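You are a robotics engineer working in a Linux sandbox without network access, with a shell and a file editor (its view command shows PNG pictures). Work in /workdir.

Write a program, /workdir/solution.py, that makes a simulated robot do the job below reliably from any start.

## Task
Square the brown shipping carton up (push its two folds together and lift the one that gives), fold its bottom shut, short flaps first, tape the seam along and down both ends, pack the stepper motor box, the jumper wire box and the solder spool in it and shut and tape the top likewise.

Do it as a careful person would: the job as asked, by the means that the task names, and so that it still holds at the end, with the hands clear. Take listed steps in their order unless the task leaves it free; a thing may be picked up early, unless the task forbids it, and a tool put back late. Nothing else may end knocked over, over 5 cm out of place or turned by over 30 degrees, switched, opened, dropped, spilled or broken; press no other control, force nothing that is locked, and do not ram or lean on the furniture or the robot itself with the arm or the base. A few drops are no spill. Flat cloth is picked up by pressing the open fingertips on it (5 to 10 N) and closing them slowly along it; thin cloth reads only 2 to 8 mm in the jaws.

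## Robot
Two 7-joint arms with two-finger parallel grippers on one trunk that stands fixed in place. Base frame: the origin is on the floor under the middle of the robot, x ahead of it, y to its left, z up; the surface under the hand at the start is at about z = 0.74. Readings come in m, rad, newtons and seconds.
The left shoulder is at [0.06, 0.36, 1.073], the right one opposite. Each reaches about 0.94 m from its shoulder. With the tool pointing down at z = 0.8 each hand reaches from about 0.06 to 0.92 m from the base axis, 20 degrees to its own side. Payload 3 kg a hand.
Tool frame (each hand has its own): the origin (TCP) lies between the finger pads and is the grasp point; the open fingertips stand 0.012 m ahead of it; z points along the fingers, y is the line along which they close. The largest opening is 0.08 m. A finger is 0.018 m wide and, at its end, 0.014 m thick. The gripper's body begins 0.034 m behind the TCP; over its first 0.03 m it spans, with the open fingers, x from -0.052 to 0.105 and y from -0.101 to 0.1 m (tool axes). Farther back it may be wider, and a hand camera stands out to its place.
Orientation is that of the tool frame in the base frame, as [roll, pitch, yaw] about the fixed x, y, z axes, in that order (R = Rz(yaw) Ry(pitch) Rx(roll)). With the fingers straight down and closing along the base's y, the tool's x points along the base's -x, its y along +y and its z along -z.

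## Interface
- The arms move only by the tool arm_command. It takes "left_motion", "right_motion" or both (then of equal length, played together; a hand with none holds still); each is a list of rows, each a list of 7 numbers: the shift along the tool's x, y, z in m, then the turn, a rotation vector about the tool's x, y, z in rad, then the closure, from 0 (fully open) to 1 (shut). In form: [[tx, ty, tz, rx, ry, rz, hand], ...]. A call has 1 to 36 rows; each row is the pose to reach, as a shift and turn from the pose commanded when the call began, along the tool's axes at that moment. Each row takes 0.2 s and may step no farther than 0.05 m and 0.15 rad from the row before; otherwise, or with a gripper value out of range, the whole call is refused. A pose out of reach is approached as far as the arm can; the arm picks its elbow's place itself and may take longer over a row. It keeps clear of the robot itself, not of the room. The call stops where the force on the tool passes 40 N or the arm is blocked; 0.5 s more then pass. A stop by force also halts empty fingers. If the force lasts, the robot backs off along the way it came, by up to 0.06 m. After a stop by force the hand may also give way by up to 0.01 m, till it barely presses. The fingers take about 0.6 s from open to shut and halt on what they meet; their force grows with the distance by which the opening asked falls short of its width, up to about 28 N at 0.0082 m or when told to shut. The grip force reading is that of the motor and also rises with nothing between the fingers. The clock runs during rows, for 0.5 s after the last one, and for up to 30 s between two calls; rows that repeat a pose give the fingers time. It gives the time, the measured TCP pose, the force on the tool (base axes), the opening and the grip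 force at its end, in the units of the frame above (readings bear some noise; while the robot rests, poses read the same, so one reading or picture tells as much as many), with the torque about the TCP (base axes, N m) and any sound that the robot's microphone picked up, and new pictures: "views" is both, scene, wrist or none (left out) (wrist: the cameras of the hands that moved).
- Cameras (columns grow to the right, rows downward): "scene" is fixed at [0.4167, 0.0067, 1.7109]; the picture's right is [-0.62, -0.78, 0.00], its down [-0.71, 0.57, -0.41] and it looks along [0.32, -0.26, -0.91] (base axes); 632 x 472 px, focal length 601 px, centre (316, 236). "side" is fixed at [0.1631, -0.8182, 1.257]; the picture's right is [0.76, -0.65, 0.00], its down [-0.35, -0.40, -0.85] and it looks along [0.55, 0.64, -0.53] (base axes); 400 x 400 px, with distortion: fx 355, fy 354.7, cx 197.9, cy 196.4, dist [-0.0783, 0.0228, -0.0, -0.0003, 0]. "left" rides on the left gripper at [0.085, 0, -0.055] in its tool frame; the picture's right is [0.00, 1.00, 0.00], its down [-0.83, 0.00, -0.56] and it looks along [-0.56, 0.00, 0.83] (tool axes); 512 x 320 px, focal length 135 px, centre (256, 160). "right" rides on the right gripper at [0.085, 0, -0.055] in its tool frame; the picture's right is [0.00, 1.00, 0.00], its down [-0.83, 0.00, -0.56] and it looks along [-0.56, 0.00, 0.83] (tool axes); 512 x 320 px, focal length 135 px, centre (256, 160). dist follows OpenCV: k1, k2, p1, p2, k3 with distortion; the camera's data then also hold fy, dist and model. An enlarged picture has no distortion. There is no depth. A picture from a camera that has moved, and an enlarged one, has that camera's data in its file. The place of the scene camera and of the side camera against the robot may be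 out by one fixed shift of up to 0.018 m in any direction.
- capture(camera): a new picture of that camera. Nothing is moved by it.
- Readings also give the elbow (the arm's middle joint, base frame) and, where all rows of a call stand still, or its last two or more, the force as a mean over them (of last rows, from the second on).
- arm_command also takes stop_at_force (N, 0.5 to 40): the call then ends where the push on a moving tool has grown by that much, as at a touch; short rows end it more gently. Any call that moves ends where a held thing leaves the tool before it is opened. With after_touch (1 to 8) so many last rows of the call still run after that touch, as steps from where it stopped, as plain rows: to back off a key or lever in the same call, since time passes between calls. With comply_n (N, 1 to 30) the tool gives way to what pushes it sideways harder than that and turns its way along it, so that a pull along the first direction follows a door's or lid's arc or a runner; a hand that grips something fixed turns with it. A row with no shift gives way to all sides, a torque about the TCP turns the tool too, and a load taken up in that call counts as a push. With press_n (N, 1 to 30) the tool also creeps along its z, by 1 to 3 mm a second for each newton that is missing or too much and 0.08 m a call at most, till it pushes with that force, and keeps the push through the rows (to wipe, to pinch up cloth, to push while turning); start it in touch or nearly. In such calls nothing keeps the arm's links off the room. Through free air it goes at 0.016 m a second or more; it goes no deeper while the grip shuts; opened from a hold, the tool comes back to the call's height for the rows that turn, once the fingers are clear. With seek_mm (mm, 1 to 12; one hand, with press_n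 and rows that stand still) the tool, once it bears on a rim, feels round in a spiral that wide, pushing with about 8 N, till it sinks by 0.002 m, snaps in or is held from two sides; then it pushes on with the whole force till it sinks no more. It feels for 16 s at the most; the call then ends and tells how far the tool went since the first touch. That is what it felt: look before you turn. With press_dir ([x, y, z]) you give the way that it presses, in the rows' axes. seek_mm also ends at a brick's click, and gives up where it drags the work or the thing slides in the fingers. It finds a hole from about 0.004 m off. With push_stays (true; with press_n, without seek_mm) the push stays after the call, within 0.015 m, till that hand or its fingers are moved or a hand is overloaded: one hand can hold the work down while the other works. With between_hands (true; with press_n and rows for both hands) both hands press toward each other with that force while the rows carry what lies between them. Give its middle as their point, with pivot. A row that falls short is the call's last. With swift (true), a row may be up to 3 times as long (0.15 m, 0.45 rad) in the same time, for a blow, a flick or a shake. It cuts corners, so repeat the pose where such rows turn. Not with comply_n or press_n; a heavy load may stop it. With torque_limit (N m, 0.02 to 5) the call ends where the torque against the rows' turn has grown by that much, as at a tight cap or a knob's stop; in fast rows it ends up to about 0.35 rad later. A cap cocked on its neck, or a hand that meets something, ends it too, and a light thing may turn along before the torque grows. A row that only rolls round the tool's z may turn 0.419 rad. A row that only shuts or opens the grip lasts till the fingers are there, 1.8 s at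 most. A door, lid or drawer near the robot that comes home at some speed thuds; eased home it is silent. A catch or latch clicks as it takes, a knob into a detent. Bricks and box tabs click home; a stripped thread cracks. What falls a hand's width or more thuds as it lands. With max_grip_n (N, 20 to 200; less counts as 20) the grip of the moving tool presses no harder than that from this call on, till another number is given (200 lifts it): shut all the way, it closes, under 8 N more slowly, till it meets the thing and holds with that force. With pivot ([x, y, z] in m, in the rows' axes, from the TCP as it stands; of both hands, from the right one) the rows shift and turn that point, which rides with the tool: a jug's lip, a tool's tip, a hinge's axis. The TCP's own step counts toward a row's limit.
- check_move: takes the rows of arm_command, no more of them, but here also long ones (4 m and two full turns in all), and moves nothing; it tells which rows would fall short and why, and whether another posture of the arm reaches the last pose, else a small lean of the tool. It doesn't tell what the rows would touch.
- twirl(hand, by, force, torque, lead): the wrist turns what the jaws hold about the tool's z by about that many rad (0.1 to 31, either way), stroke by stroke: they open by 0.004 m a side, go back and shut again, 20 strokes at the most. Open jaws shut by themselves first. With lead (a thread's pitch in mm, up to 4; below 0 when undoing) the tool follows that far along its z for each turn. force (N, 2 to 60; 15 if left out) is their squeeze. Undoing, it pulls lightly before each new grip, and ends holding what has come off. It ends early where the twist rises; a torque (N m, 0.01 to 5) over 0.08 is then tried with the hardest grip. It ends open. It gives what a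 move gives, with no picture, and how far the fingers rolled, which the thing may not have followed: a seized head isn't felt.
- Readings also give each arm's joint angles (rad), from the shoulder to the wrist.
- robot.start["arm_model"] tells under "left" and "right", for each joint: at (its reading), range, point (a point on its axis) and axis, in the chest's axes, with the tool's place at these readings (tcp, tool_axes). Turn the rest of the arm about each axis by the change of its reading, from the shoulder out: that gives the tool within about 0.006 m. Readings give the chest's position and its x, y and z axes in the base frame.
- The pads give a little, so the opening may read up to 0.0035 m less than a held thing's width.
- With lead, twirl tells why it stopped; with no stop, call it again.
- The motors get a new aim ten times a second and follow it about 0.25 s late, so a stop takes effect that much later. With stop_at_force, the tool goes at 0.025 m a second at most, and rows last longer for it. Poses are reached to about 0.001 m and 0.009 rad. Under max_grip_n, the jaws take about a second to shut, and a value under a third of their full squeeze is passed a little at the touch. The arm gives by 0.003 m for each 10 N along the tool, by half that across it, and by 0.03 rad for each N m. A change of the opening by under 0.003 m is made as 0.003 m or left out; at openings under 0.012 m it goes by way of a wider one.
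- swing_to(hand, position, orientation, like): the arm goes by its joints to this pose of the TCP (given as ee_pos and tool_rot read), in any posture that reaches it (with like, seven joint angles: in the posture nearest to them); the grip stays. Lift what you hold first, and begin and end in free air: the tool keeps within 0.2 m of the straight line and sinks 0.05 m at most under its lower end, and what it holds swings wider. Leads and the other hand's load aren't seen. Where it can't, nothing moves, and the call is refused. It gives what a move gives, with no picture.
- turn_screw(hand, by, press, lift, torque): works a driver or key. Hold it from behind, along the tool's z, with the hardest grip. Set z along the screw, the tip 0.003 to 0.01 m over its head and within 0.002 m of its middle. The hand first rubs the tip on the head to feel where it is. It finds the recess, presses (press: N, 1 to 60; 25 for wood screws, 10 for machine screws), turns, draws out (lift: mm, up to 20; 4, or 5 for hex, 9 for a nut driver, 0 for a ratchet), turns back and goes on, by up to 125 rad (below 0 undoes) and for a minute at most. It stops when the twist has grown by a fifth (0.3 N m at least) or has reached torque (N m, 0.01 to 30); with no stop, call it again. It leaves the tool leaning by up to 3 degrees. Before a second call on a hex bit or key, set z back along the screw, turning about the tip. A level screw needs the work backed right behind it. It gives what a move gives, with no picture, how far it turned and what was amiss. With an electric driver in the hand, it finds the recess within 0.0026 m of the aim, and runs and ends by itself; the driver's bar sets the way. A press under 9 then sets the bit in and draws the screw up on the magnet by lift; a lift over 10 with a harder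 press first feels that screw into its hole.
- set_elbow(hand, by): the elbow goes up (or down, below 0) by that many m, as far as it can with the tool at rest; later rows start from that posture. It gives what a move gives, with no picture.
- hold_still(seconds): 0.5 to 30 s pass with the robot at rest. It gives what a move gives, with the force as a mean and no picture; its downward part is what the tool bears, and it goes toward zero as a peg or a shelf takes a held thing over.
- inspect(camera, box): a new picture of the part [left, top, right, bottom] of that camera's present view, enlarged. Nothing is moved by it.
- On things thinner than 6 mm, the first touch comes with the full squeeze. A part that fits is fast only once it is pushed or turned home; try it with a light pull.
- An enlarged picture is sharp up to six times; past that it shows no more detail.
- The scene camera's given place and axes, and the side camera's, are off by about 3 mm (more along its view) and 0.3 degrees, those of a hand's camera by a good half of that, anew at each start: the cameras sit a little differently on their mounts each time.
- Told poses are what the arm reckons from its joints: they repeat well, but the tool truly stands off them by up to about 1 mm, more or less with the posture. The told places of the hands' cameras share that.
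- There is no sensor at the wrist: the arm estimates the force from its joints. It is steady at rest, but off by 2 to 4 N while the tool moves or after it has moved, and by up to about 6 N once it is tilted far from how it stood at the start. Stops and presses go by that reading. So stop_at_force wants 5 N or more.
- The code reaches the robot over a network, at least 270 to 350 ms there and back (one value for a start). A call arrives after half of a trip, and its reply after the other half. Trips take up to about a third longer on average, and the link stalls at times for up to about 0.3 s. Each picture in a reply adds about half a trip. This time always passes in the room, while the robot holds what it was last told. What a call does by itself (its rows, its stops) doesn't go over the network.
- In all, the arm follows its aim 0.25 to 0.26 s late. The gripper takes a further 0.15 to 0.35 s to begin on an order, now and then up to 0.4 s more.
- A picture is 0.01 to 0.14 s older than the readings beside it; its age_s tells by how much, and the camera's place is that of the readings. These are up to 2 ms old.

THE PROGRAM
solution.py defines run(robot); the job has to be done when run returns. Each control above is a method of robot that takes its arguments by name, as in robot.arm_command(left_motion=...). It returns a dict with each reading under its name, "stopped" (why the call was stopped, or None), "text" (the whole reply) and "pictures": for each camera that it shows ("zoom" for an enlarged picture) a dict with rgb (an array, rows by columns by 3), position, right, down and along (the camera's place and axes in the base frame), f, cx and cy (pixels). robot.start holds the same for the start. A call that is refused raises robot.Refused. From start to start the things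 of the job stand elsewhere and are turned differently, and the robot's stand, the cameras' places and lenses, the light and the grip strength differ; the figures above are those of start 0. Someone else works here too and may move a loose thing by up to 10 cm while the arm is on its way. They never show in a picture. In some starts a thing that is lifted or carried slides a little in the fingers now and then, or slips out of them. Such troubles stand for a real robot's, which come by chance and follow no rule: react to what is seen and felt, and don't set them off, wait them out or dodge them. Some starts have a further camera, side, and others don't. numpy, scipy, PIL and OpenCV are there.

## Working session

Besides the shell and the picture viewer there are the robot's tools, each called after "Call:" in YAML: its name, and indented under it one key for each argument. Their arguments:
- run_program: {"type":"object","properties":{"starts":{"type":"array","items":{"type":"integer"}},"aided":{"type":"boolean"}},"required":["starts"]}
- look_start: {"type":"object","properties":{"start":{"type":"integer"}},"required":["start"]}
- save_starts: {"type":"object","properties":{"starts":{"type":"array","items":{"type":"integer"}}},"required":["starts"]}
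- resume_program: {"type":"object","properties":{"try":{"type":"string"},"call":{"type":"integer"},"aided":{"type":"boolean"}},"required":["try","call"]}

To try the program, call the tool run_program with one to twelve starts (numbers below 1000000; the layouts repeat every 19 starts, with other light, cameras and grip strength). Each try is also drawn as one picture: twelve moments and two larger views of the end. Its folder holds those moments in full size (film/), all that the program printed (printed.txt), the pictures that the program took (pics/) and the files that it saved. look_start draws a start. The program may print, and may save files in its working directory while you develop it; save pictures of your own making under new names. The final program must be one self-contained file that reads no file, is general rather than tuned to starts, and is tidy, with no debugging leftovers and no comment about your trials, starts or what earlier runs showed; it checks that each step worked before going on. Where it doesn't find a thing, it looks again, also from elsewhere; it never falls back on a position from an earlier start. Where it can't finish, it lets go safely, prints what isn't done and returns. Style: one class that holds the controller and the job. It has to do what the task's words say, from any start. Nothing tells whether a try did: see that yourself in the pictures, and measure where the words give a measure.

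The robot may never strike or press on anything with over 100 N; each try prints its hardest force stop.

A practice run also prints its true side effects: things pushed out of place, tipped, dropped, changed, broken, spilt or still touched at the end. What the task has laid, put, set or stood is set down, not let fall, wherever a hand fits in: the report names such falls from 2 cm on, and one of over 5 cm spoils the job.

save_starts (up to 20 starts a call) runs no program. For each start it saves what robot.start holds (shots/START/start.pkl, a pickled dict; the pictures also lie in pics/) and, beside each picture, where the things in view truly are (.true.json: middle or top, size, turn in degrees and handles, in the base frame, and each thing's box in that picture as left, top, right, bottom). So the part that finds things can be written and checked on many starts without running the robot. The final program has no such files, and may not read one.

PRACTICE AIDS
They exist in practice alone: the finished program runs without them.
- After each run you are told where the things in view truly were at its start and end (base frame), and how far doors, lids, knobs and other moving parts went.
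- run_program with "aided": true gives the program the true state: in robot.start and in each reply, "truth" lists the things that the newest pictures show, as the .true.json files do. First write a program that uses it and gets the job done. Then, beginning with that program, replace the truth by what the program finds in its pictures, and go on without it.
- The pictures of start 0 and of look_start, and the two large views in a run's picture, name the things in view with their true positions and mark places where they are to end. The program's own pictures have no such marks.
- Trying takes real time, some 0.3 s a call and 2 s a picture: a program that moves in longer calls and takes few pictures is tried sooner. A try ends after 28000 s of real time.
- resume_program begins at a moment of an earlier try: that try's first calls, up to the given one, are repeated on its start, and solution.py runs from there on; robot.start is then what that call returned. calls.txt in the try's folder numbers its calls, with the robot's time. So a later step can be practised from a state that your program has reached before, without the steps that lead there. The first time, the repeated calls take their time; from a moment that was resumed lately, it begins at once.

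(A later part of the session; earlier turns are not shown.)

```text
truly, parts that move: brown shipping carton back bottom flap turns from 90 (shut) to 0 (open) degrees: 0 at the start, 0 to 90.3 on the way, 90 at the end; brown shipping carton back wall turns from 90 (shut) to 0 (open) degrees: 178 at the start, 48.4 to 178 on the way, 92.6 at the end; brown shipping carton front bottom flap turns from 90 (shut) to 0 (open) degrees: 0 at the start, 0 to 90.3 on the way, 90 at the end; brown shipping carton left bottom flap turns from 90 (shut) to 0 (open) degrees: 0 at the start, -0.1 to 150.4 on the way, 89.7 at the end; brown shipping carton left wall turns from 90 (shut) to 0 (open) degrees: 2 at the start, 2 to 131.6 on the way, 87.4 at the end; brown shipping carton back top flap turns from 90 (shut) to 0 (open) degrees: 0 at the start, -110 to 90.5 on the way, 90.4 at the end; brown shipping carton front top flap turns from 90 (shut) to 0 (open) degrees: 0 at the start, -110.4 to 90.4 on the way, 90.4 at the end; brown shipping carton left top flap turns from 90 (shut) to 0 (open) degrees: 0 at the start, 0 to 157.1 on the way, 93.7 at the end

start 65: the program ran to its end; ended at 845 s after 485 calls; force stops 0; side effects: none; picture: runs/089_start65/film.png
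truly, at the start (base frame, m): brown shipping carton middle [0.64, -0.188, 0.742], turned -118.0 degrees; stepper motor box middle [0.733, 0.19, 0.764], turned -74.0 degrees; brown shipping carton inside top [0.601, -0.167, 0.818], turned -118.0 degrees; jumper wire box middle [0.817, 0.081, 0.755], turned 177.0 degrees; solder spool middle [0.699, -0.011, 0.755], turned -34.0 degrees; brown shipping carton back bottom flap middle [0.491, -0.278, 0.751], turned to 0.0 degrees (shut 90.0, open 0.0); brown shipping carton right bottom flap middle [0.478, -0.311, 0.744], turned to -0.0 degrees (shut 90.0, open 0.0); brown shipping carton back wall middle [0.569, -0.32, 0.751], turned to 178.0 degrees (shut 90.0, open 0.0); brown shipping carton front bottom flap middle [0.562, -0.146, 0.742], turned to 0.0 degrees (shut 90.0, open 0.0); brown shipping carton left bottom flap middle [0.582, -0.117, 0.748], turned to 0.0 degrees (shut 90.0, open 0.0); brown shipping carton back top flap middle [0.647, -0.362, 0.751], turned to 0.0 degrees (shut 90.0, open 0.0); brown shipping carton left wall middle [0.657, -0.157, 0.748], turned to 2.0 degrees (shut 90.0, open 0.0); purple resistor block middle [0.662, 0.418, 0.765], turned -90.0 degrees; blue resistor block middle [0.732, 0.418, 0.765], turned -90.0 degrees; brown shipping carton front top flap middle [0.718, -0.23, 0.742], turned to 0.0 degrees (shut 90.0, open 0.0); brown shipping carton left top flap middle [0.732, -0.198, 0.748], turned to 0.0 degrees (shut 90.0, open 0.0)
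truly, at the end (base frame, m): brown shipping carton middle [0.548, 0.031, 0.792], turned 22.0 degrees; stepper motor box middle [0.593, -0.064, 0.797], turned -158.0 degrees; brown shipping carton inside top [0.577, -0.04, 0.748], turned 22.0 degrees; jumper wire box middle [0.578, -0.028, 0.758], turned -158.0 degrees; solder spool middle [0.569, -0.007, 0.788], turned -2.0 degrees; brown shipping carton front top flap middle [0.563, -0.004, 0.843], turned to 90.4 degrees (shut 90.0, open 0.0); brown shipping carton left top flap middle [0.511, -0.065, 0.837], turned to 93.6 degrees (shut 90.0, open 0.0); brown shipping carton back top flap middle [0.598, -0.073, 0.843], turned to 90.4 degrees (shut 90.0, open 0.0); brown shipping carton left wall middle [0.476, -0.081, 0.792], turned to 87.4 degrees (shut 90.0, open 0.0); brown shipping carton back wall middle [0.612, -0.109, 0.792], turned to 92.6 degrees (shut 90.0, open 0.0); brown shipping carton right top flap middle [0.649, -0.012, 0.835], turned to 96.5 degrees (shut 90.0, open 0.0); purple resistor block middle [0.662, 0.418, 0.765], turned -90.0 degrees; brown shipping carton left bottom flap middle [0.511, -0.065, 0.745], turned to 89.7 degrees (shut 90.0, open 0.0); transistor block middle [0.662, 0.47, 0.766], turned -90.0 degrees; brown shipping carton front bottom flap middle [0.563, -0.004, 0.742], turned to 90.0 degrees (shut 90.0, open 0.0); brown shipping carton right wall middle [0.684, 0.003, 0.792], turned to 87.4 degrees (shut 90.0, open 0.0)
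truly, parts that move: brown shipping carton back bottom flap turns from 90 (shut) to 0 (open) degrees: 0 at the start, 0 to 90.4 on the way, 90 at the end; brown shipping carton right bottom flap turns from 90 (shut) to 0 (open) degrees: -0 at the start, -0 to 168 on the way, 94.9 at the end; brown shipping carton back wall turns from 90 (shut) to 0 (open) degrees: 178 at the start, 48.1 to 178 on the way, 92.6 at the end; brown shipping carton front bottom flap turns from 90 (shut) to 0 (open) degrees: 0 at the start, 0 to 90.4 on the way, 90 at the end; brown shipping carton left bottom flap turns from 90 (shut) to 0 (open) degrees: 0 at the start, 0 to 149 on the way, 89.7 at the end; brown shipping carton back top flap turns from 90 (shut) to 0 (open) degrees: 0 at the start, -110 to 90.5 on the way, 90.4 at the end; brown shipping carton left wall turns from 90 (shut) to 0 (open) degrees: 2 at the start, 2 to 131.9 on the way, 87.4 at the end; brown shipping carton front top flap turns from 90 (shut) to 0 (open) degrees: 0 at the start, -110 to 90.4 on the way, 90.4 at the end

start 66: the program ran to its end; ended at 834 s after 474 calls; force stops 0; side effects: none; picture: runs/089_start66/film.png
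truly, at the start (base frame, m): brown shipping carton middle [0.544, -0.069, 0.742], turned -89.0 degrees; stepper motor box middle [0.504, 0.195, 0.764], turned 74.0 degrees; brown shipping carton inside top [0.499, -0.07, 0.818], turned -89.0 degrees; jumper wire box middle [0.735, 0.135, 0.755], turned -169.0 degrees; solder spool middle [0.588, 0.158, 0.755], turned 106.0 degrees; brown shipping carton back wall middle [0.547, -0.219, 0.751], turned to 178.0 degrees (shut 90.0, open 0.0); brown shipping carton back bottom flap middle [0.458, -0.221, 0.751], turned to 0.0 degrees (shut 90.0, open 0.0); brown shipping carton back top flap middle [0.635, -0.218, 0.751], turned to 0.0 degrees (shut 90.0, open 0.0); brown shipping carton front bottom flap middle [0.455, -0.071, 0.742], turned to 0.0 degrees (shut 90.0, open 0.0); red tape gun middle [0.589, -0.45, 0.769], turned 11.0 degrees; brown shipping carton left wall middle [0.543, -0.034, 0.748], turned to 2.0 degrees (shut 90.0, open 0.0); brown shipping carton left bottom flap middle [0.458, -0.036, 0.748], turned to 0.0 degrees (shut 90.0, open 0.0); brown shipping carton front top flap middle [0.633, -0.068, 0.742], turned to 0.0 degrees (shut 90.0, open 0.0); brown shipping carton left top flap middle [0.628, -0.033, 0.748], turned to 0.0 degrees (shut 90.0, open 0.0)
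truly, at the end (base frame, m): brown shipping carton middle [0.552, 0.027, 0.792], turned 22.0 degrees; stepper motor box middle [0.596, -0.07, 0.797], turned 112.0 degrees; brown shipping carton inside top [0.581, -0.045, 0.748], turned 22.0 degrees; jumper wire box middle [0.582, -0.035, 0.758], turned -158.0 degrees; solder spool middle [0.573, -0.012, 0.788], turned 102.0 degrees; brown shipping carton left top flap middle [0.514, -0.069, 0.836], turned to 94.2 degrees (shut 90.0, open 0.0); brown shipping carton front top flap middle [0.566, -0.009, 0.843], turned to 90.4 degrees (shut 90.0, open 0.0); red tape gun middle [0.591, -0.451, 0.769], turned 10.0 degrees; brown shipping carton back top flap middle [0.601, -0.078, 0.843], turned to 90.4 degrees (shut 90.0, open 0.0); brown shipping carton left wall middle [0.48, -0.085, 0.792], turned to 87.4 degrees (shut 90.0, open 0.0); brown shipping carton back wall middle [0.615, -0.114, 0.792], turned to 92.6 degrees (shut 90.0, open 0.0); brown shipping carton right top flap middle [0.653, -0.018, 0.835], turned to 96.3 degrees (shut 90.0, open 0.0); brown shipping carton left bottom flap middle [0.515, -0.069, 0.745], turned to 89.7 degrees (shut 90.0, open 0.0); brown shipping carton front bottom flap middle [0.566, -0.009, 0.742], turned to 90.0 degrees (shut 90.0, open 0.0); brown shipping carton back bottom flap middle [0.601, -0.078, 0.742], turned to 90.0 degrees (shut 90.0, open 0.0)
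truly, parts that move: brown shipping carton back wall turns from 90 (shut) to 0 (open) degrees: 178 at the start, 49.1 to 178 on the way, 92.6 at the end; brown shipping carton back bottom flap turns from 90 (shut) to 0 (open) degrees: 0 at the start, 0 to 90.4 on the way, 90 at the end; brown shipping carton back top flap turns from 90 (shut) to 0 (open) degrees: 0 at the start, -109.9 to 90.5 on the way, 90.4 at the end; brown shipping carton front bottom flap turns from 90 (shut) to 0 (open) degrees: 0 at the start, 0 to 90.4 on the way, 90 at the end; brown shipping carton left wall turns from 90 (shut) to 0 (open) degrees: 2 at the start, 2 to 130.9 on the way, 87.4 at the end; brown shipping carton left bottom flap turns from 90 (shut) to 0 (open) degrees: 0 at the start, 0 to 153.3 on the way, 89.7 at the end; brown shipping carton front top flap turns from 90 (shut) to 0 (open) degrees: 0 at the start, -110.4 to 90.4 on the way, 90.4 at the end; brown shipping carton left top flap turns from 90 (shut) to 0 (open) degrees: 0 at the start, 0 to 158.3 on the way, 94.2 at the end

start 70: the program ran to its end; ended at 758 s after 433 calls; force stops 0; side effects: none; picture: runs/089_start70/film.png
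truly, at the start (base frame, m): stepper motor box middle [0.535, 0.171, 0.764], turned -141.0 degrees; brown shipping carton inside top [0.508, -0.042, 0.818], turned -147.0 degrees; jumper wire box middle [0.862, 0.075, 0.755], turned 3.0 degrees; solder spool middle [0.669, 0.208, 0.755], turned 8.0 degrees; brown shipping carton left top flap middle [0.607, -0.132, 0.748], turned to 0.0 degrees (shut 90.0, open 0.0); brown shipping carton front top flap middle [0.58, -0.154, 0.742], turned to 0.0 degrees (shut 90.0, open 0.0); brown shipping carton back top flap middle [0.453, -0.235, 0.751], turned to 0.0 degrees (shut 90.0, open 0.0); brown shipping carton left wall middle [0.561, -0.061, 0.748], turned to 2.0 degrees (shut 90.0, open 0.0); brown shipping carton back wall middle [0.405, -0.16, 0.751], turned to 178.0 degrees (shut 90.0, open 0.0); brown shipping carton left bottom flap middle [0.516, 0.011, 0.748], turned to 0.0 degrees (shut 90.0, open 0.0); brown shipping carton front bottom flap middle [0.484, -0.005, 0.742], turned to 0.0 degrees (shut 90.0, open 0.0); leaflet middle [0.952, -0.238, 0.873], turned -87.0 degrees; brown shipping carton back bottom flap middle [0.358, -0.085, 0.751], turned to 0.0 degrees (shut 90.0, open 0.0); brown shipping carton right bottom flap middle [0.33, -0.107, 0.744], turned to -0.0 degrees (shut 90.0, open 0.0); purple resistor block middle [0.662, 0.468, 0.765], turned -90.0 degrees; transistor block middle [0.662, 0.52, 0.766], turned -90.0 degrees
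truly, at the end (base frame, m): brown shipping carton middle [0.549, 0.032, 0.792], turned 22.0 degrees; stepper motor box middle [0.593, -0.063, 0.797], turned -158.0 degrees; brown shipping carton inside top [0.577, -0.039, 0.748], turned 22.0 degrees; jumper wire box middle [0.581, -0.032, 0.758], turned 22.0 degrees; solder spool middle [0.571, -0.007, 0.788], turned -51.0 degrees; brown shipping carton front top flap middle [0.563, -0.004, 0.843], turned to 90.4 degrees (shut 90.0, open 0.0); brown shipping carton left top flap middle [0.511, -0.064, 0.837], turned to 92.9 degrees (shut 90.0, open 0.0); brown shipping carton back top flap middle [0.598, -0.073, 0.843], turned to 90.4 degrees (shut 90.0, open 0.0); brown shipping carton left wall middle [0.477, -0.08, 0.792], turned to 87.5 degrees (shut 90.0, open 0.0); brown shipping carton back wall middle [0.612, -0.108, 0.792], turned to 92.5 degrees (shut 90.0, open 0.0); brown shipping carton right top flap middle [0.65, -0.012, 0.834], turned to 97.4 degrees (shut 90.0, open 0.0); brown shipping carton left bottom flap middle [0.511, -0.064, 0.745], turned to 89.7 degrees (shut 90.0, open 0.0); purple resistor block middle [0.662, 0.468, 0.765], turned -90.0 degrees; brown shipping carton front bottom flap middle [0.563, -0.004, 0.742], turned to 90.0 degrees (shut 90.0, open 0.0); brown shipping carton right wall middle [0.684, 0.003, 0.792], turned to 87.5 degrees (shut 90.0, open 0.0); brown shipping carton back bottom flap middle [0.598, -0.073, 0.742], turned to 90.0 degrees (shut 90.0, open 0.0)
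truly, parts that move: brown shipping carton left top flap turns from 90 (shut) to 0 (open) degrees: 0 at the start, 0 to 156 on the way, 92.9 at the end; brown shipping carton front top flap turns from 90 (shut) to 0 (open) degrees: 0 at the start, -110.1 to 90.4 on the way, 90.4 at the end; brown shipping carton back top flap turns from 90 (shut) to 0 (open) degrees: 0 at the start, -109.7 to 90.5 on the way, 90.4 at the end; brown shipping carton left wall turns from 90 (shut) to 0 (open) degrees: 2 at the start, 2 to 131.9 on the way, 87.5 at the end; brown shipping carton back wall turns from 90 (shut) to 0 (open) degrees: 178 at the start, 48.1 to 178 on the way, 92.5 at the end; brown shipping carton left bottom flap turns from 90 (shut) to 0 (open) degrees: 0 at the start, -0.1 to 155.4 on the way, 89.7 at the end; brown shipping carton front bottom flap turns from 90 (shut) to 0 (open) degrees: 0 at the start, 0 to 90.5 on the way, 90 at the end; brown shipping carton back bottom flap turns from 90 (shut) to 0 (open) degrees: 0 at the start, 0 to 90.5 on the way, 90 at the end

start 73: the program ran to its end; ended at 90 s after 85 calls; force stops 0; side effects: none; picture: runs/089_start73/film.png
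truly, at the start (base frame, m): brown shipping carton middle [0.681, -0.16, 0.742], turned -80.0 degrees; stepper motor box middle [0.925, 0.18, 0.764], turned 6.0 degrees; brown shipping carton inside top [0.637, -0.168, 0.818], turned -80.0 degrees; jumper wire box middle [0.548, 0.119, 0.755], turned -176.0 degrees; solder spool middle [0.813, 0.147, 0.755], turned 143.0 degrees; brown shipping carton front bottom flap middle [0.594, -0.176, 0.742], turned to 0.0 degrees (shut 90.0, open 0.0); brown shipping carton left bottom flap middle [0.591, -0.141, 0.748], turned to 0.0 degrees (shut 90.0, open 0.0); brown shipping carton back bottom flap middle [0.62, -0.324, 0.751], turned to 0.0 degrees (shut 90.0, open 0.0); brown shipping carton left wall middle [0.675, -0.126, 0.748], turned to 2.0 degrees (shut 90.0, open 0.0); brown shipping carton right bottom flap middle [0.63, -0.357, 0.744], turned to -0.0 degrees (shut 90.0, open 0.0); brown shipping carton back wall middle [0.708, -0.308, 0.751], turned to 178.0 degrees (shut 90.0, open 0.0); brown shipping carton left top flap middle [0.758, -0.111, 0.748], turned to 0.0 degrees (shut 90.0, open 0.0); brown shipping carton front top flap middle [0.769, -0.145, 0.742], turned to 0.0 degrees (shut 90.0, open 0.0); brown shipping carton back top flap middle [0.795, -0.292, 0.751], turned to 0.0 degrees (shut 90.0, open 0.0); purple resistor block middle [0.712, 0.468, 0.765], turned -90.0 degrees; blue resistor block middle [0.782, 0.468, 0.765], turned -90.0 degrees
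truly, at the end (base frame, m): brown shipping carton middle [0.681, -0.16, 0.742], turned -80.0 degrees; stepper motor box middle [0.925, 0.18, 0.764], turned 6.0 degrees; brown shipping carton inside top [0.637, -0.168, 0.818], turned -80.0 degrees; jumper wire box middle [0.78, 0.2, 0.755], turned 90.0 degrees; solder spool middle [0.814, 0.143, 0.755], turned 143.0 degrees; brown shipping carton back bottom flap middle [0.62, -0.324, 0.751], turned to 0.0 degrees (shut 90.0, open 0.0); brown shipping carton right bottom flap middle [0.63, -0.357, 0.744], turned to -0.0 degrees (shut 90.0, open 0.0); brown shipping carton front bottom flap middle [0.594, -0.176, 0.742], turned to 0.0 degrees (shut 90.0, open 0.0); brown shipping carton left bottom flap middle [0.591, -0.141, 0.748], turned to 0.0 degrees (shut 90.0, open 0.0); brown shipping carton back wall middle [0.708, -0.308, 0.751], turned to 178.0 degrees (shut 90.0, open 0.0); brown shipping carton left wall middle [0.675, -0.126, 0.748], turned to 2.0 degrees (shut 90.0, open 0.0)
truly, parts that move: brown shipping carton front bottom flap turns from 90 (shut) to 0 (open) degrees: 0 at the start, 0 to 0 on the way, 0 at the end; brown shipping carton left bottom flap turns from 90 (shut) to 0 (open) degrees: 0 at the start, 0 to 0 on the way, 0 at the end; brown shipping carton back bottom flap turns from 90 (shut) to 0 (open) degrees: 0 at the start, 0 to 0 on the way, 0 at the end; brown shipping carton left wall turns from 90 (shut) to 0 (open) degrees: 2 at the start, 2 to 2 on the way, 2 at the end; brown shipping carton right bottom flap turns from 90 (shut) to 0 (open) degrees: -0 at the start, -0 to -0 on the way, -0 at the end; brown shipping carton back wall turns from 90 (shut) to 0 (open) degrees: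 178 at the start, 178 to 178 on the way, 178 at the end; brown shipping carton left top flap turns from 90 (shut) to 0 (open) degrees: 0 at the start, 0 to 0 on the way, 0 at the end; brown shipping carton front top flap turns from 90 (shut) to 0 (open) degrees: 0 at the start, 0 to 0 on the way, 0 at the end

start 33: the program ran to its end; ended at 879 s after 536 calls; force stops 0; side effects: none; picture: runs/089_start33/film.png
truly, at the start (base frame, m): stepper motor box middle [0.578, -0.057, 0.764], turned 132.0 degrees; brown shipping carton inside top [0.549, -0.263, 0.818], turned -138.0 degrees; jumper wire box middle [0.704, 0.034, 0.755], turned -46.0 degrees; solder spool middle [0.488, -0.085, 0.755], turned -142.0 degrees; brown shipping carton back wall middle [0.467, -0.396, 0.751], turned to 178.0 degrees (shut 90.0, open 0.0); brown shipping carton back top flap middle [0.526, -0.462, 0.751], turned to 0.0 degrees (shut 90.0, open 0.0); brown shipping carton back bottom flap middle [0.408, -0.329, 0.751], turned to 0.0 degrees (shut 90.0, open 0.0); brown shipping carton left wall middle [0.605, -0.273, 0.748], turned to 2.0 degrees (shut 90.0, open 0.0); brown shipping carton front top flap middle [0.638, -0.363, 0.742], turned to 0.0 degrees (shut 90.0, open 0.0); brown shipping carton left top flap middle [0.662, -0.336, 0.748], turned to 0.0 degrees (shut 90.0, open 0.0); brown shipping carton front bottom flap middle [0.52, -0.23, 0.742], turned to 0.0 degrees (shut 90.0, open 0.0); brown shipping carton right bottom flap middle [0.384, -0.355, 0.744], turned to -0.0 degrees (shut 90.0, open 0.0); brown shipping carton left bottom flap middle [0.549, -0.209, 0.748], turned to 0.0 degrees (shut 90.0, open 0.0); purple resistor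 block middle [0.612, 0.368, 0.765], turned -90.0 degrees; red tape gun middle [0.64, -0.638, 0.769], turned 27.0 degrees; blue resistor block middle [0.682, 0.368, 0.765], turned -90.0 degrees
truly, at the end (base frame, m): brown shipping carton middle [0.549, 0.029, 0.792], turned 22.0 degrees; stepper motor box middle [0.592, -0.065, 0.798], turned 112.0 degrees; brown shipping carton inside top [0.577, -0.042, 0.748], turned 22.0 degrees; jumper wire box middle [0.579, -0.033, 0.759], turned 22.0 degrees; solder spool middle [0.569, -0.009, 0.789], turned -112.0 degrees; red tape gun middle [0.838, -0.097, 0.789], turned -115.0 degrees; leaflet middle [0.944, -0.289, 0.873], turned -93.0 degrees; brown shipping carton back top flap middle [0.602, -0.086, 0.87], turned to 46.1 degrees (shut 90.0, open 0.0); brown shipping carton right top flap middle [0.65, -0.015, 0.836], turned to 95.2 degrees (shut 90.0, open 0.0); brown shipping carton right wall middle [0.684, 0.0, 0.792], turned to 87.5 degrees (shut 90.0, open 0.0); brown shipping carton back wall middle [0.612, -0.111, 0.792], turned to 92.5 degrees (shut 90.0, open 0.0); brown shipping carton front top flap middle [0.559, 0.004, 0.87], turned to 45.8 degrees (shut 90.0, open 0.0); brown shipping carton right bottom flap middle [0.65, -0.015, 0.746], turned to 89.9 degrees (shut 90.0, open 0.0); brown shipping carton back bottom flap middle [0.598, -0.076, 0.742], turned to 90.1 degrees (shut 90.0, open 0.0); brown shipping carton left top flap middle [0.511, -0.067, 0.837], turned to 93.3 degrees (shut 90.0, open 0.0); purple resistor block middle [0.612, 0.368, 0.765], turned -90.0 degrees
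truly, parts that move: brown shipping carton back wall turns from 90 (shut) to 0 (open) degrees: 178 at the start, 48.9 to 178 on the way, 92.5 at the end; brown shipping carton back top flap turns from 90 (shut) to 0 (open) degrees: 0 at the start, -109.5 to 90.4 on the way, 46.1 at the end; brown shipping carton back bottom flap turns from 90 (shut) to 0 (open) degrees: 0 at the start, 0 to 90.3 on the way, 90.1 at the end; brown shipping carton left wall turns from 90 (shut) to 0 (open) degrees: 2 at the start, 2 to 131.1 on the way, 87.5 at the end; brown shipping carton front top flap turns from 90 (shut) to 0 (open) degrees: 0 at the start, -110.3 to 90.4 on the way, 45.8 at the end; brown shipping carton left top flap turns from 90 (shut) to 0 (open) degrees: 0 at the start, 0 to 156.8 on the way, 93.3 at the end; brown shipping carton front bottom flap turns from 90 (shut) to 0 (open) degrees: 0 at the start, 0 to 90.5 on the way, 90.2 at the end; brown shipping carton right bottom flap turns from 90 (shut) to 0 (open) degrees: -0 at the start, -0 to 153.8 on the way, 89.9 at the end

start 34: the program ran to its end; ended at 816 s after 482 calls; force stops 0; side effects: none; picture: runs/089_start34/film.png
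truly, at the start (base frame, m): brown shipping carton middle [0.542, -0.204, 0.742], turned -74.0 degrees; stepper motor box middle [0.635, 0.158, 0.764], turned -79.0 degrees; brown shipping carton inside top [0.499, -0.216, 0.818], turned -74.0 degrees; jumper wire box middle [0.645, 0.017, 0.755], turned -30.0 degrees; solder spool middle [0.536, 0.077, 0.755], turned 81.0 degrees; brown shipping carton left wall middle [0.533, -0.17, 0.748], turned to 2.0 degrees (shut 90.0, open 0.0); brown shipping carton front bottom flap middle [0.457, -0.227, 0.742], turned to 0.0 degrees (shut 90.0, open 0.0); brown shipping carton back wall middle [0.583, -0.348, 0.751], turned to 178.0 degrees (shut 90.0, open 0.0); brown shipping carton left bottom flap middle [0.451, -0.193, 0.748], turned to 0.0 degrees (shut 90.0, open 0.0); brown shipping carton back bottom flap middle [0.497, -0.372, 0.751], turned to 0.0 degrees (shut 90.0, open 0.0); brown shipping carton front top flap middle [0.628, -0.18, 0.742], turned to 0.0 degrees (shut 90.0, open 0.0); brown shipping carton left top flap middle [0.614, -0.147, 0.748], turned to 0.0 degrees (shut 90.0, open 0.0); brown shipping carton back top flap middle [0.668, -0.324, 0.751], turned to 0.0 degrees (shut 90.0, open 0.0); purple resistor block middle [0.612, 0.468, 0.765], turned -90.0 degrees; blue resistor block middle [0.682, 0.468, 0.765], turned -90.0 degrees; leaflet middle [0.873, -0.122, 0.873], turned -87.0 degrees
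truly, at the end (base frame, m): brown shipping carton middle [0.554, 0.026, 0.792], turned 21.0 degrees; stepper motor box middle [0.596, -0.072, 0.797], turned -69.0 degrees; brown shipping carton inside top [0.581, -0.046, 0.748], turned 21.0 degrees; jumper wire box middle [0.585, -0.041, 0.758], turned 21.0 degrees; solder spool middle [0.575, -0.017, 0.788], turned 67.0 degrees; brown shipping carton left top flap middle [0.515, -0.07, 0.837], turned to 92.6 degrees (shut 90.0, open 0.0); brown shipping carton front top flap middle [0.568, -0.01, 0.843], turned to 90.4 degrees (shut 90.0, open 0.0); brown shipping carton back top flap middle [0.601, -0.08, 0.843], turned to 90.4 degrees (shut 90.0, open 0.0); brown shipping carton left wall middle [0.48, -0.085, 0.792], turned to 87.4 degrees (shut 90.0, open 0.0); brown shipping carton back wall middle [0.614, -0.116, 0.792], turned to 92.6 degrees (shut 90.0, open 0.0); purple resistor block middle [0.612, 0.468, 0.765], turned -90.0 degrees; brown shipping carton right top flap middle [0.654, -0.02, 0.835], turned to 96.8 degrees (shut 90.0, open 0.0); brown shipping carton left bottom flap middle [0.515, -0.07, 0.745], turned to 89.7 degrees (shut 90.0, open 0.0); transistor block middle [0.612, 0.52, 0.766], turned -90.0 degrees; brown shipping carton front bottom flap middle [0.568, -0.01, 0.742], turned to 90.0 degrees (shut 90.0, open 0.0); blue resistor block middle [0.682, 0.468, 0.765], turned -90.0 degrees
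truly, parts that move: brown shipping carton left wall turns from 90 (shut) to 0 (open) degrees: 2 at the start, 2 to 131 on the way, 87.4 at the end; brown shipping carton front bottom flap turns from 90 (shut) to 0 (open) degrees: 0 at the start, -0.1 to 90.4 on the way, 90 at the end; brown shipping carton back wall turns from 90 (shut) to 0 (open) degrees: 178 at the start, 49 to 178 on the way, 92.6 at the end; brown shipping carton left bottom flap turns from 90 (shut) to 0 (open) degrees: 0 at the start, 0 to 154.1 on the way, 89.7 at the end; brown shipping carton back bottom flap turns from 90 (shut) to 0 (open) degrees: 0 at the start, 0 to 90.3 on the way, 90 at the end; brown shipping carton front top flap turns from 90 (shut) to 0 (open) degrees: 0 at the start, -110 to 90.4 on the way, 90.4 at the end; brown shipping carton left top flap turns from 90 (shut) to 0 (open) degrees: 0 at the start, 0 to 155.7 on the way, 92.6 at the end; brown shipping carton back top flap turns from 90 (shut) to 0 (open) degrees: 0 at the start, -109.9 to 90.5 on the way, 90.4 at the end

start 35: the program ran to its end; ended at 863 s after 469 calls; force stops 0; side effects: none; picture: runs/089_start35/film.png
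truly, at the start (base frame, m): brown shipping carton middle [0.681, -0.16, 0.742], turned -80.0 degrees; stepper motor box middle [0.925, 0.18, 0.764], turned 6.0 degrees; brown shipping carton inside top [0.637, -0.168, 0.818], turned -80.0 degrees; jumper wire box middle [0.548, 0.119, 0.755], turned -176.0 degrees; solder spool middle [0.813, 0.147, 0.755], turned 143.0 degrees; brown shipping carton back bottom flap middle [0.62, -0.324, 0.751], turned to 0.0 degrees (shut 90.0, open 0.0); brown shipping carton back wall middle [0.708, -0.308, 0.751], turned to 178.0 degrees (shut 90.0, open 0.0); brown shipping carton front bottom flap middle [0.594, -0.176, 0.742], turned to 0.0 degrees (shut 90.0, open 0.0); brown shipping carton back top flap middle [0.795, -0.292, 0.751], turned to 0.0 degrees (shut 90.0, open 0.0); brown shipping carton left bottom flap middle [0.591, -0.141, 0.748], turned to 0.0 degrees (shut 90.0, open 0.0); brown shipping carton left wall middle [0.675, -0.126, 0.748], turned to 2.0 degrees (shut 90.0, open 0.0); brown shipping carton front top flap middle [0.769, -0.145, 0.742], turned to 0.0 degrees (shut 90.0, open 0.0); brown shipping carton left top flap middle [0.758, -0.111, 0.748], turned to 0.0 degrees (shut 90.0, open 0.0); purple resistor block middle [0.712, 0.468, 0.765], turned -90.0 degrees
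truly, at the end (base frame, m): brown shipping carton middle [0.55, 0.026, 0.792], turned 23.0 degrees; stepper motor box middle [0.593, -0.077, 0.797], turned 113.0 degrees; brown shipping carton inside top [0.579, -0.045, 0.748], turned 23.0 degrees; jumper wire box middle [0.578, -0.04, 0.758], turned -158.0 degrees; solder spool middle [0.569, -0.02, 0.788], turned 110.0 degrees; brown shipping carton left top flap middle [0.514, -0.071, 0.836], turned to 95.3 degrees (shut 90.0, open 0.0); brown shipping carton front top flap middle [0.564, -0.009, 0.843], turned to 90.4 degrees (shut 90.0, open 0.0); brown shipping carton back top flap middle [0.6, -0.078, 0.843], turned to 90.3 degrees (shut 90.0, open 0.0); brown shipping carton left wall middle [0.479, -0.087, 0.792], turned to 87.4 degrees (shut 90.0, open 0.0); brown shipping carton back wall middle [0.615, -0.113, 0.792], turned to 92.6 degrees (shut 90.0, open 0.0); brown shipping carton right top flap middle [0.651, -0.017, 0.837], turned to 93.7 degrees (shut 90.0, open 0.0); brown shipping carton left bottom flap middle [0.514, -0.071, 0.745], turned to 89.7 degrees (shut 90.0, open 0.0); brown shipping carton front bottom flap middle [0.564, -0.009, 0.742], turned to 90.0 degrees (shut 90.0, open 0.0); brown shipping carton back bottom flap middle [0.6, -0.078, 0.742], turned to 90.0 degrees (shut 90.0, open 0.0); brown shipping carton right wall middle [0.686, -0.001, 0.792], turned to 87.4 degrees (shut 90.0, open 0.0)
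truly, parts that move: brown shipping carton back bottom flap turns from 90 (shut) to 0 (open) degrees: 0 at the start, 0 to 90.2 on the way, 90 at the end; brown shipping carton back wall turns from 90 (shut) to 0 (open) degrees: 178 at the start, 47.8 to 178 on the way, 92.6 at the end; brown shipping carton front bottom flap turns from 90 (shut) to 0 (open) degrees: 0 at the start, 0 to 90.3 on the way, 90 at the end; brown shipping carton back top flap turns from 90 (shut) to 0 (open) degrees: 0 at the start, -108.8 to 90.4 on the way, 90.3 at the end; brown shipping carton left bottom flap turns from 90 (shut) to 0 (open) degrees: 0 at the start, 0 to 145.6 on the way, 89.7 at the end; brown shipping carton left wall turns from 90 (shut) to 0 (open) degrees: 2 at the start, 2 to 132.2 on the way, 87.4 at the end; brown shipping carton front top flap turns from 90 (shut) to 0 (open) degrees: 0 at the start, -109.6 to 90.5 on the way, 90.4 at the end; brown shipping carton left top flap turns from 90 (shut) to 0 (open) degrees: 0 at the start, -1.5 to 159.9 on the way, 95.3 at the end
```

```bash
cd /workdir; for s in 73 ; do echo "=== $s"; grep -av "^   s[0-9]" runs/089_start$s/log.txt | cut -c1-170 | tail -70; done
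```

```text
=== 73
#1 t1 go_home |l e[0,0,-1] F[1,-2,-1] |r e[0,0,-1] F[0,0,1]
#2 t3 go_home |l e[0,0,-1] F[1,-2,-1]
#3 t4 go_home |r e[0,0,0] F[-1,0,1]
== 0 square the carton up @6 t4
#7 t6 locate |l e[0,0,0] F[0,-2,-1] |r e[0,0,0] F[-1,0,1]
   m12 meas lr q98 (0.696,-0.236,101) d2 flat car err(3,-2,0.6)
   m13 alig s q97 (0.685,-0.234,101) d12 flat car err(-9,1,0.1)
#14 t11 locate |l e[0,0,0] F[0,-2,-1]
   m18 meas sl q58 (0.248,0.185,1) d7 jumper w err(-300,66,-92.9)
   m20 meas sl q62 (0.548,0.122,95) d3 jumper w err(0,3,0.9)
#21 t16 locate |l e[0,0,-1] F[0,-2,0]
   m25 meas sl q97 (0.548,0.122,94) d2 jumper w err(0,3,0.1)
#26 t21 go_home |l e[1,-1,-1] F[-1,-2,0]
#27 t23 go_home |l e[1,-1,0] F[1,-1,1]
#28 t24 locate |l e[0,0,-1] F[1,-1,1]
   m32 meas sl q47 (0.280,0.272,40) d2 solder s err(-533,125,0.0)
#33 t29 locate |l e[0,0,0] F[1,-1,1]
   m37 meas sl q82 (0.927,0.184,276) d7 stepper  err(2,4,0.3)
#38 t39 reach_in |l e[-1,0,0] F[1,-1,0] |r e[-1,0,0] F[0,0,2]
   m39 take l q95 (0.550,0.119,94) d4 jumper w err(2,-0,0.3)
#40 t41 take_item |l e[0,0,-1] F[1,0,0]
#41 t44 seize |l e[0,0,0] F[1,0,1] gap47.3
#42 t45 take_item |l e[0,0,0] F[2,-1,-2] gap47.3
#43 t50 shift_item |l e[0,1,-1] F[-1,-2,0] gap47.3
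#44 t51 set_down |l e[0,0,0] F[0,-1,1] gap47.3 stopped in row 3 (left hand): the force on the tool changed by as much as was asked; the commanded pose now lies on the row
#45 t53 release |l e[-1,1,0] F[0,-2,2]
#46 t55 set_down |l e[1,-1,-1] F[1,0,-2]
#47 t57 go_home |l e[1,-2,1] F[0,-2,-1] |r e[0,0,0] F[-1,-1,1]
#48 t62 go_home |l e[-1,0,-1] F[1,-2,0]
#49 t63 go_home |r e[0,0,0] F[0,-1,1]
   m51 meas lr q98 (0.697,-0.236,101) d0 flat car err(3,-2,0.4)
   m52 alig s q97 (0.696,-0.236,100) d1 flat car err(2,-2,0.0)
   m54 meas sl q59 (0.782,0.203,-360) d4 jumper w err(2,3,-0.2)
#55 t67 locate |l e[0,0,0] F[1,-2,0]
   m59 meas sl q60 (0.782,0.204,0) d1 jumper w err(2,4,0.1)
   m61 meas sl q59 (0.249,0.184,0) d5 jumper w err(-531,-16,0.3)
#62 t72 locate |l e[0,0,1] F[0,-1,0]
   m66 meas sl q65 (0.781,0.204,-0) d2 jumper w err(1,4,-0.1)
   m68 meas sl q64 (0.781,0.204,-0) d2 jumper w err(1,4,-0.3)
   m69 meas sl q0 (0.254,0.185,-2) d0 jumper w err(-526,-15,-2.5)
#70 t78 go_home |l e[0,0,0] F[1,-2,0]
#71 t80 go_home |l e[1,0,0] F[1,-2,0]
#72 t83 locate |l e[0,0,0] F[1,-2,0]
   m76 meas sl q58 (0.782,0.204,0) d1 jumper w err(2,4,0.1)
   m78 meas sl q58 (0.782,0.204,-0) d1 jumper w err(2,4,-0.1)
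   m80 meas sl q58 (0.782,0.204,-0) d3 jumper w err(2,4,-0.0)
   m82 meas sl q54 (0.297,0.217,71) d53 jumper w err(-483,17,71.1)
e, cameras, known, screens)
                 ~~~~~~~~~^^^^^^^^^^^^^^^^^^^^^^^^^^^^^^^
  File "solution.py", line 609, in find
    x, y, yaw = self.locate(name, partial(placed, LOOKS[name]), near, [()], first_steps(name), cameras, screens)
                ~~~~~~~~~~~^^^^^^^^^^^^^^^^^^^^^^^^^^^^^^^^^^^^^^^^^^^^^^^^^^^^^^^^^^^^^^^^^^^^^^^^^^^^^^^^^^^^^
  File "solution.py", line 605, in locate
    raise LookupError(f'the {what} is not to be seen')
LookupError: the jumper wire box is not to be seen

   PEEK 85 IG bbf:0 bw:178 fbf:0 lbf:0 lw:2 rbf:-0 stepper :[0.925, 0.18, 0.764] y6.0 c inside:[0.637, -0.168, 0.818] y-80.0 jumper w:[0.78, 0.2, 0.755] y90.0 solder s:[0
```

```bash
cd /workdir; for s in 58 59; do echo "=== $s"; grep -a -B6 -A6 "^!!" runs/089_start$s/log.txt | cut -c1-190 | head -90; done
```

```text
=== 58
   m64 alig s q98 (0.441,-0.121,-19) d1 flat car err(-2,-0,0.5)
   m66 meas sl q89 (0.779,0.201,-360) d1 jumper w err(-1,2,0.1)
   m68 meas sl q77 (0.680,0.210,-300) d0 solder s err(-1,1,0.0)
   m70 meas sl q82 (0.750,-0.094,49) d0 stepper  err(-1,-0,0.3)
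#71 t114 reach_in |l e[0,0,0] F[0,1,1] |r e[0,0,0] F[-1,1,-1]
   m72 conf l q95 (0.748,-0.093,49) d1 stepper  err(-3,1,0.1)
!! Starting over, since a move was cut short (stopped in row 13 (left hand): the force on the tool passed its limit at 40 N (the readings are from after the stop); the commanded pose is now 
#73 t118 slide_item |l e[0,0,0] F[-1,1,1] stopped in row 13 (left hand): the force on the tool passed its limit at 40 N (the readings are from after the stop); the commanded pose is 
#74 t121 back_off |l e[0,0,0] F[1,2,0] |r e[0,0,0] F[0,1,0]
#75 t124 go_home |l e[0,1,-1] F[0,0,1] |r e[0,-1,0] F[-1,0,0]
#76 t126 go_home |l e[0,1,-1] F[0,1,1]
#77 t127 go_home |r e[0,0,0] F[-1,0,0]
   m79 meas lr q97 (0.441,-0.120,-20) d0 flat car err(-2,1,0.3)
   m80 alig s q98 (0.441,-0.120,-20) d0 flat car err(-2,1,0.3)
   m82 meas sl q90 (0.779,0.201,-360) d1 jumper w err(-1,2,0.1)
   m84 meas sl q78 (0.680,0.210,-300) d0 solder s err(-1,1,0.0)
   m86 meas sl q84 (0.750,-0.094,50) d1 stepper  err(-1,-0,0.6)
#87 t138 reach_in |l e[0,0,1] F[1,2,1] |r e[0,-1,0] F[-1,-1,-2]
   m88 conf l q95 (0.749,-0.094,49) d1 stepper  err(-2,-0,0.1)
!! Starting over, since a move was cut short (stopped in row 12 (left hand): the force on the tool passed its limit at 40 N (the readings are from after the stop); the commanded pose is now 
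#89 t142 slide_item |l e[0,0,0] F[0,0,3] stopped in row 12 (left hand): the force on the tool passed its limit at 40 N (the readings are from after the stop); the commanded pose is 
#90 t145 back_off |l e[1,1,-2] F[-1,0,0] |r e[0,0,0] F[-2,0,0]
#91 t148 go_home |l e[0,0,-1] F[0,1,2] |r e[0,0,0] F[-2,0,-2]
#92 t150 go_home |l e[0,0,0] F[0,0,1]
#93 t151 go_home |r e[0,-1,0] F[-1,-1,0]
   m95 meas lr q97 (0.441,-0.121,-20) d0 flat car err(-2,0,-0.3)
=== 59
   m64 alig s q98 (0.558,-0.162,87) d1 flat car err(-0,-3,0.4)
   m66 meas sl q93 (0.781,0.201,-180) d1 jumper w err(1,1,0.1)
   m68 meas sl q79 (0.681,0.211,-150) d2 solder s err(1,1,0.0)
   m70 meas sl q91 (0.850,-0.009,30) d0 stepper  err(2,1,0.5)
#71 t117 reach_in |l e[1,-2,1] F[0,-2,3] |r e[0,0,0] F[-1,1,-2]
   m72 conf l q95 (0.849,-0.009,30) d1 stepper  err(1,1,0.1)
!! Starting over, since a move was cut short (stopped in row 11 (left hand): the force on the tool passed its limit at 40 N (the readings are from after the stop); the commanded pose is now 
#73 t121 slide_item |l e[0,0,0] F[0,-1,0] stopped in row 11 (left hand): the force on the tool passed its limit at 40 N (the readings are from after the stop); the commanded pose is 
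#74 t124 back_off |l e[0,1,-1] F[-1,-1,2] |r e[0,0,0] F[1,0,-1]
#75 t127 go_home |l e[0,0,0] F[-1,-1,-1] |r e[0,0,0] F[0,1,-1]
#76 t129 go_home |l e[0,-2,0] F[0,-2,0]
#77 t131 go_home |r e[0,0,0] F[1,-1,-1]
   m79 meas lr q98 (0.558,-0.161,87) d0 flat car err(0,-2,0.4)
```

```bash
cd /workdir; cat src/1_sight.py; cat tmp/s1.py; python3 tmp/s1.py 2>&1 | tail -30
```

```text
def block(xs, ys, zs):
    return np.array(list(product(xs, ys, zs)), float)


def disc(x, y, z, radius):
    return np.array([(x + radius * cos(angle), y + radius * sin(angle), z) for angle in range(0, 360, 15)])


def drum(x, y, radius):
    return np.r_[disc(x, y, -0.024, radius), disc(x, y, 0.024, radius)]


def placed(layers, x, y, yaw, height=0.0):
    """A model is a list of layers, each a colour and the convex parts that show it. This puts one on the table."""
    axes = rot(Z, yaw)
    return [(colour, [part @ axes.T + (x, y, TABLE + height) for part in parts]) for colour, parts in layers]


HANDLE, ROLL = block((-0.183, -0.063), (-0.04, -0.018), (-0.0155, 0.0155)), drum(0, 0, 0.055)
NOSE = np.r_[drum(0.11, -0.0595, 0.012), drum(0.025, -0.02, 0.02)]
PLATE = np.array([(x, y, -0.028) for x, y in ((-0.071, -0.047), (-0.071, 0.014), (0.06, 0.012), (0.124, -0.044), (0.119, -0.053))])
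HIDDEN_BY = np.empty((0, 3))                                    # in a list of parts: those after it hide those before it
LOOKS = {
    JUMPER: [('dark green', [block((-0.0525, 0.0525), (-0.024, 0.024), (0, 0.03))]),
             ('mint', [block((-0.0525, -0.0265), (-0.024, 0.024), [0.03])])],
    SPOOL: [('blue', [np.r_[disc(0, 0, 0.03, 0.027)[[k - 1, k]], disc(0, 0, 0.03, 0.02)[[k - 1, k]]] for k in range(24)]),
            ('pale', [disc(0, 0, 0.03, 0.0195)])],
    STEPPER: [('mint', [block((-0.025, -0.012), (-0.028, 0.028), [0.048])]),
              ('green', [block((-0.025, 0.025), (-0.028, 0.028), (0.036, 0.048)), HIDDEN_BY,
                         block((-0.012, 0.025), (-0.028, 0.028), [0.048])]),
              ('pale', [block((-0.025, 0.025), (-0.028, 0.028), [0.048])])],
    FLAT: [('brown', [block((-FLAT_LENGTH / 2, FLAT_LENGTH / 2), (-FLAT_WIDTH / 2, FLAT_WIDTH / 2), (0.002, 0.009))])],
    ON_END: [('brown', [block((-0.126, 0.053), (-0.078, 0.078), (0, 0.226))])]}

# From close by the things lie in the hand's shadow, where only their hues tell.
HUES = {JUMPER: LOOKS[JUMPER][:1], SPOOL: LOOKS[SPOOL][:1], STEPPER: LOOKS[STEPPER][1:2]}


def first_steps(name):
    return (0.015, 0.015, 6) if name == FLAT else (0.006, 0.006, 8 * (name != SPOOL))


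def resting_gun(x, y, yaw, turn, pitch, height):
    """The tape gun, turned about its handle from lying on its plate."""
    parts = [HANDLE, ROLL, HIDDEN_BY, PLATE] if turn == 180 else [HANDLE, ROLL, NOSE]
    parts = [part @ (rot(Y, -pitch) @ rot(X, turn)).T for part in parts]
    return placed([('red', parts[:1]), ('warm', parts)], x, y, yaw, height)


def lying_carton(x, y, yaw, wall):
    """The carton on its long side, its short walls raised by this angle; x, y are the middle of that side."""
    section = [(end * LENGTH / 2 - up * WIDTH * cos(wall), up * (CARD + WIDTH * abs(sin(wall))))
               for end, up in product((-1, 1), (0, 1))]
    return placed([('brown', [np.array([(u, side * FLAT_WIDTH / 2, z) for u, z in section for side in (-1, 1)])])], x, y, yaw)


def standing_carton(rim, x, y, yaw, skew, short, long):
    """The carton with its upper flaps turned in by these angles."""
    half = np.array([LENGTH, WIDTH]) / 2
    parts = [block((-half[0], half[0]), (-half[1], half[1]), [0])] * (rim == RIM_UPRIGHT)
    for side, (axis, angle, hinge) in product((-1, 1), ((0, short, rim - CARD), (1, long, rim))):
        faces, width = half[axis] + np.array([-CARD, CARD]) / 2, half[1 - axis] + CARD / 2
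        wall = block(side * faces, (-width, width), (0, hinge - TABLE))
        flap = np.array([(side * (face - reach * sin(angle)), end * (width - CARD), hinge - TABLE + reach * cos(angle))
                         for face, reach, end in product(faces, (0, FLAP), (-1, 1))])
        parts += [part[:, [axis, 1 - axis, 2]] for part in (wall, flap)]
    return placed([('brown', [part + np.outer(part[:, 1] * sin(skew), X) for part in parts])], x, y, yaw)


def project(camera, points):
    offset = points - camera['position']
    depth = np.maximum(offset @ camera['along'], 0.005)[..., None]
    return offset @ np.transpose([camera['right'], camera['down']]) / depth * camera['f'] + (camera['cx'], camera['cy'])


def back_project(camera, pixel, height):
    ray = np.array([(pixel[0] - camera['cx']) / camera['f'], (pixel[1] - camera['cy']) / camera['f'], 1])
    ray = ray @ np.array([camera['right'], camera['down'], camera['along']])
    return camera['position'] + ray * (height - camera['position'][2]) / ray[2]


def silhouette(view, parts):
    mask, shade = np.zeros(view['rgb'].shape[:2], np.uint8), 1
    for part in parts:
        if len(part):
            corners = np.clip(project(view, part) - 0.5, -9000, 9000) * 16
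            cv2.fillConvexPoly(mask, cv2.convexHull(corners.astype(np.int32)), shade, shift=4)
        else:
            shade = 0
    return mask


def tints(picture):
    """The logarithms of red to green, of blue to green and of the brightness."""
    light = np.log(cv2.GaussianBlur(picture['rgb'].astype(np.float32), (0, 0), 0.8) + 4)
    return np.dstack([light[..., 0] - light[..., 1], light[..., 2] - light[..., 1], light.mean(axis=2)])


def colour_cast(picture):
    """The tint in which a camera shows the grey table."""
    points = block(np.arange(0.42, 0.79, 0.01), np.arange(-0.6, 0.24, 0.01), [TABLE])
    pixels = project(picture, points).astype(int)
    pixels = pixels[(pixels >= 0).all(axis=1) & (pixels < picture['rgb'].shape[1::-1]).all(axis=1)]
    samples = tints(picture)[pixels[:, 1], pixels[:, 0]]
    samples = samples[samples[:, 2] > np.median(samples[:, 2]) - 0.8]
    warmth = samples[:, 0] - samples[:, 1]
    return np.median(samples[abs(warmth - np.percentile(warmth, 30)) < 0.08], axis=0) * [1, 1, 0]


def colour_maps(picture, cast, scale):
    """For each colour a map from -1 (not it) to 1; scale is the size of a pixel on the things."""
    red, blue, light = cv2.split(tints(picture) - np.float32(cast))
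    coarse = cv2.resize(np.uint8(light * 40), None, fx=scale / 0.006, fy=scale / 0.006, interpolation=cv2.INTER_AREA)
    light -= cv2.resize(cv2.medianBlur(coarse, 27).astype(np.float32) + 0.5, light.shape[::-1]) / 40
    green, pale = (-red - 0.14) / 0.12, (light - 0.13) / 0.12
    mint = np.minimum(green, (light + 0.3) / 0.25)
    maps = {'brown': np.minimum.reduce([(-blue - 0.2 * red - 0.112) / 0.07, red / 0.06, (0.65 - red) / 0.15]),
            'red': (red + 0.6 * blue - 0.35) / 0.25, 'warm': (red - 0.16) / 0.12,
            'green': green, 'mint': mint, 'pale': np.maximum(pale, mint),
            'dark green': np.maximum(green, (-light - 0.75) / 0.3), 'blue': np.minimum(blue - red - 0.25, blue - 0.18) / 0.2}
    return {colour: cv2.GaussianBlur(np.clip(values, -1, 1), (0, 0), max(0.6, 0.0008 / scale)) for colour, values in maps.items()}


def match(views, layers):
    """The area of the right colour that a model covers in the views, less that of the wrong one."""
    total = 0.0
    for view, (colour, parts) in product(views, layers):
        mask = silhouette(view, parts)
        total += cv2.mean(view[colour], mask)[0] * cv2.countNonZero(mask) * view['scale'] ** 2
    return total


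def likeness(views, layers):
    """From 0 to 1, how well a model's layers agree with the patches of their colours, as far as they are in sight."""
    shares = []
    for colour, parts in layers:
        common, union, seen = 0, 1e-6, 0
        for view in views:
            inside = silhouette(view, parts) > 0
            near = cv2.distanceTransform(np.uint8(~inside), cv2.DIST_L2, 3) < 0.2 * np.sqrt(inside.sum())
            common += np.sum(inside & (view[colour] > 0)) * view['scale'] ** 2
            union += np.sum(inside & (view[colour] < 0) | near & (view[colour] > 0)) * view['scale'] ** 2
            seen = max(seen, np.sum(inside & (view[colour] != 0)) / (np.sum(inside) + 20))
        shares.append(common / union * min(1, seen / 0.35))
    return np.prod(shares) ** (1 / len(shares))


def fit(views, model, guess, steps):
    """The model's parameters that match the views best, sought from a guess; those with no step stay."""
    guess, steps = np.array(guess, float), np.diag(steps)[np.flatnonzero(steps)]
    for size in (1, 0.3):
        simplex = np.vstack([np.zeros(len(steps)), np.eye(len(steps))]) * size
        guess = guess + minimize(lambda change: -match(views, model(*(guess + change @ steps))), simplex[0], method='Nelder-Mead',
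                                 options={'initial_simplex': simplex, 'xatol': 0.03, 'fatol': 1, 'maxfev': 300}).x @ steps
    return guess


import sys; sys.path.insert(0,'/workdir/dev'); sys.path.insert(0,'/workdir/tmp')
from fake import *
from p1 import layout
ns=load(); globals().update(ns)
class B(CartonPacker):
    def confirm(s,*a): pass
    def shift_item(s,m,g,sp,boxes): pass
    def slide_item(s,name,point,shift,hand,yaw,lean):
        s.robot.__init__(ns); s.reading=s.robot.start; s.aim={h:(HOME[h],down(0)) for h in SIDES}
        super().slide_item(name,point,shift,hand,yaw,lean); s.robot.report(f'{s.s} {name[:2]} {np.round(point[:2],2)} {np.round(shift[:2],2)} {hand} {hand_yaw(hand,yaw)} {lean}')
for k in (1,2,3,6,8,9,13,16):
    it,flat,T=layout(k); b=B(Fake(ns)); b.s=k; b.items=it; b.carton=STATION,22
    pa=flat_path(*flat); pa+=flat_path(*pa[-1]); b.flat_lane=[(*p,(.37,.25,.013)) for p in pa]
    while b.in_the_way(): b.make_way(b.in_the_way,b.flat_lane[:1],True)
1 st [ 0.74 -0.09] [-0.04  0.04] left 0.0 -15 t  9 gap0.302 leaf0.067 | l m0.55 j2 low0.867 | r m0.50 j4 low1.152
2 st [ 0.84 -0.  ] [-0.08  0.04] left 0.0 -30 t  9 gap0.339 leaf0.004 | l m0.47 j2 low0.856 | r m0.50 j4 low1.152
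3 ju [0.8  0.13] [-0.04  0.08] left -15.0 -15 t  9 gap0.353 leaf0.006 | l m0.62 j4 low0.849 | r m0.49 j4 low1.152
6 st [0.54 0.09] [0.03 0.  ] left 0.0 0 t  7 gap0.350 leaf0.204 | l m0.59 j4 low0.869 | r m0.50 j4 low1.152
6 st [0.57 0.09] [0.03 0.  ] left 0.0 0 t  0 gap0.350 leaf0.178 | l m0.61 j4 low0.869 | r m0.50 j4 low1.152
8 ju [0.8  0.08] [-0.12  0.  ] left 0.0 -15 t 10 gap0.346 leaf0.004 | l m0.62 j4 low0.849 | r m0.50 j4 low1.152
8 ju [0.69 0.07] [-0.04 -0.04] left 0.0 0 t -2 gap0.346 leaf0.093 | l m0.63 j4 low0.851 | r m0.49 j4 low1.152
9 ju [0.73 0.14] [-0.02  0.02] left -45.0 -15 t  8 gap0.358 leaf0.042 | l m0.60 j4 low0.849 | r m0.49 j4 low1.152
13 ju [0.86 0.09] [-0.06  0.1 ] left -45.0 -30 t 10 gap0.353 leaf-0.064 | l m0.50 j2 low0.838 | r m0.50 j4 low1.152
16 st [0.92 0.17] [-0.08 -0.08] left -30.0 -30 t 10 gap0.357 leaf-0.092 | l m0.33 j2 low0.856 | r m0.50 j4 low1.152
```

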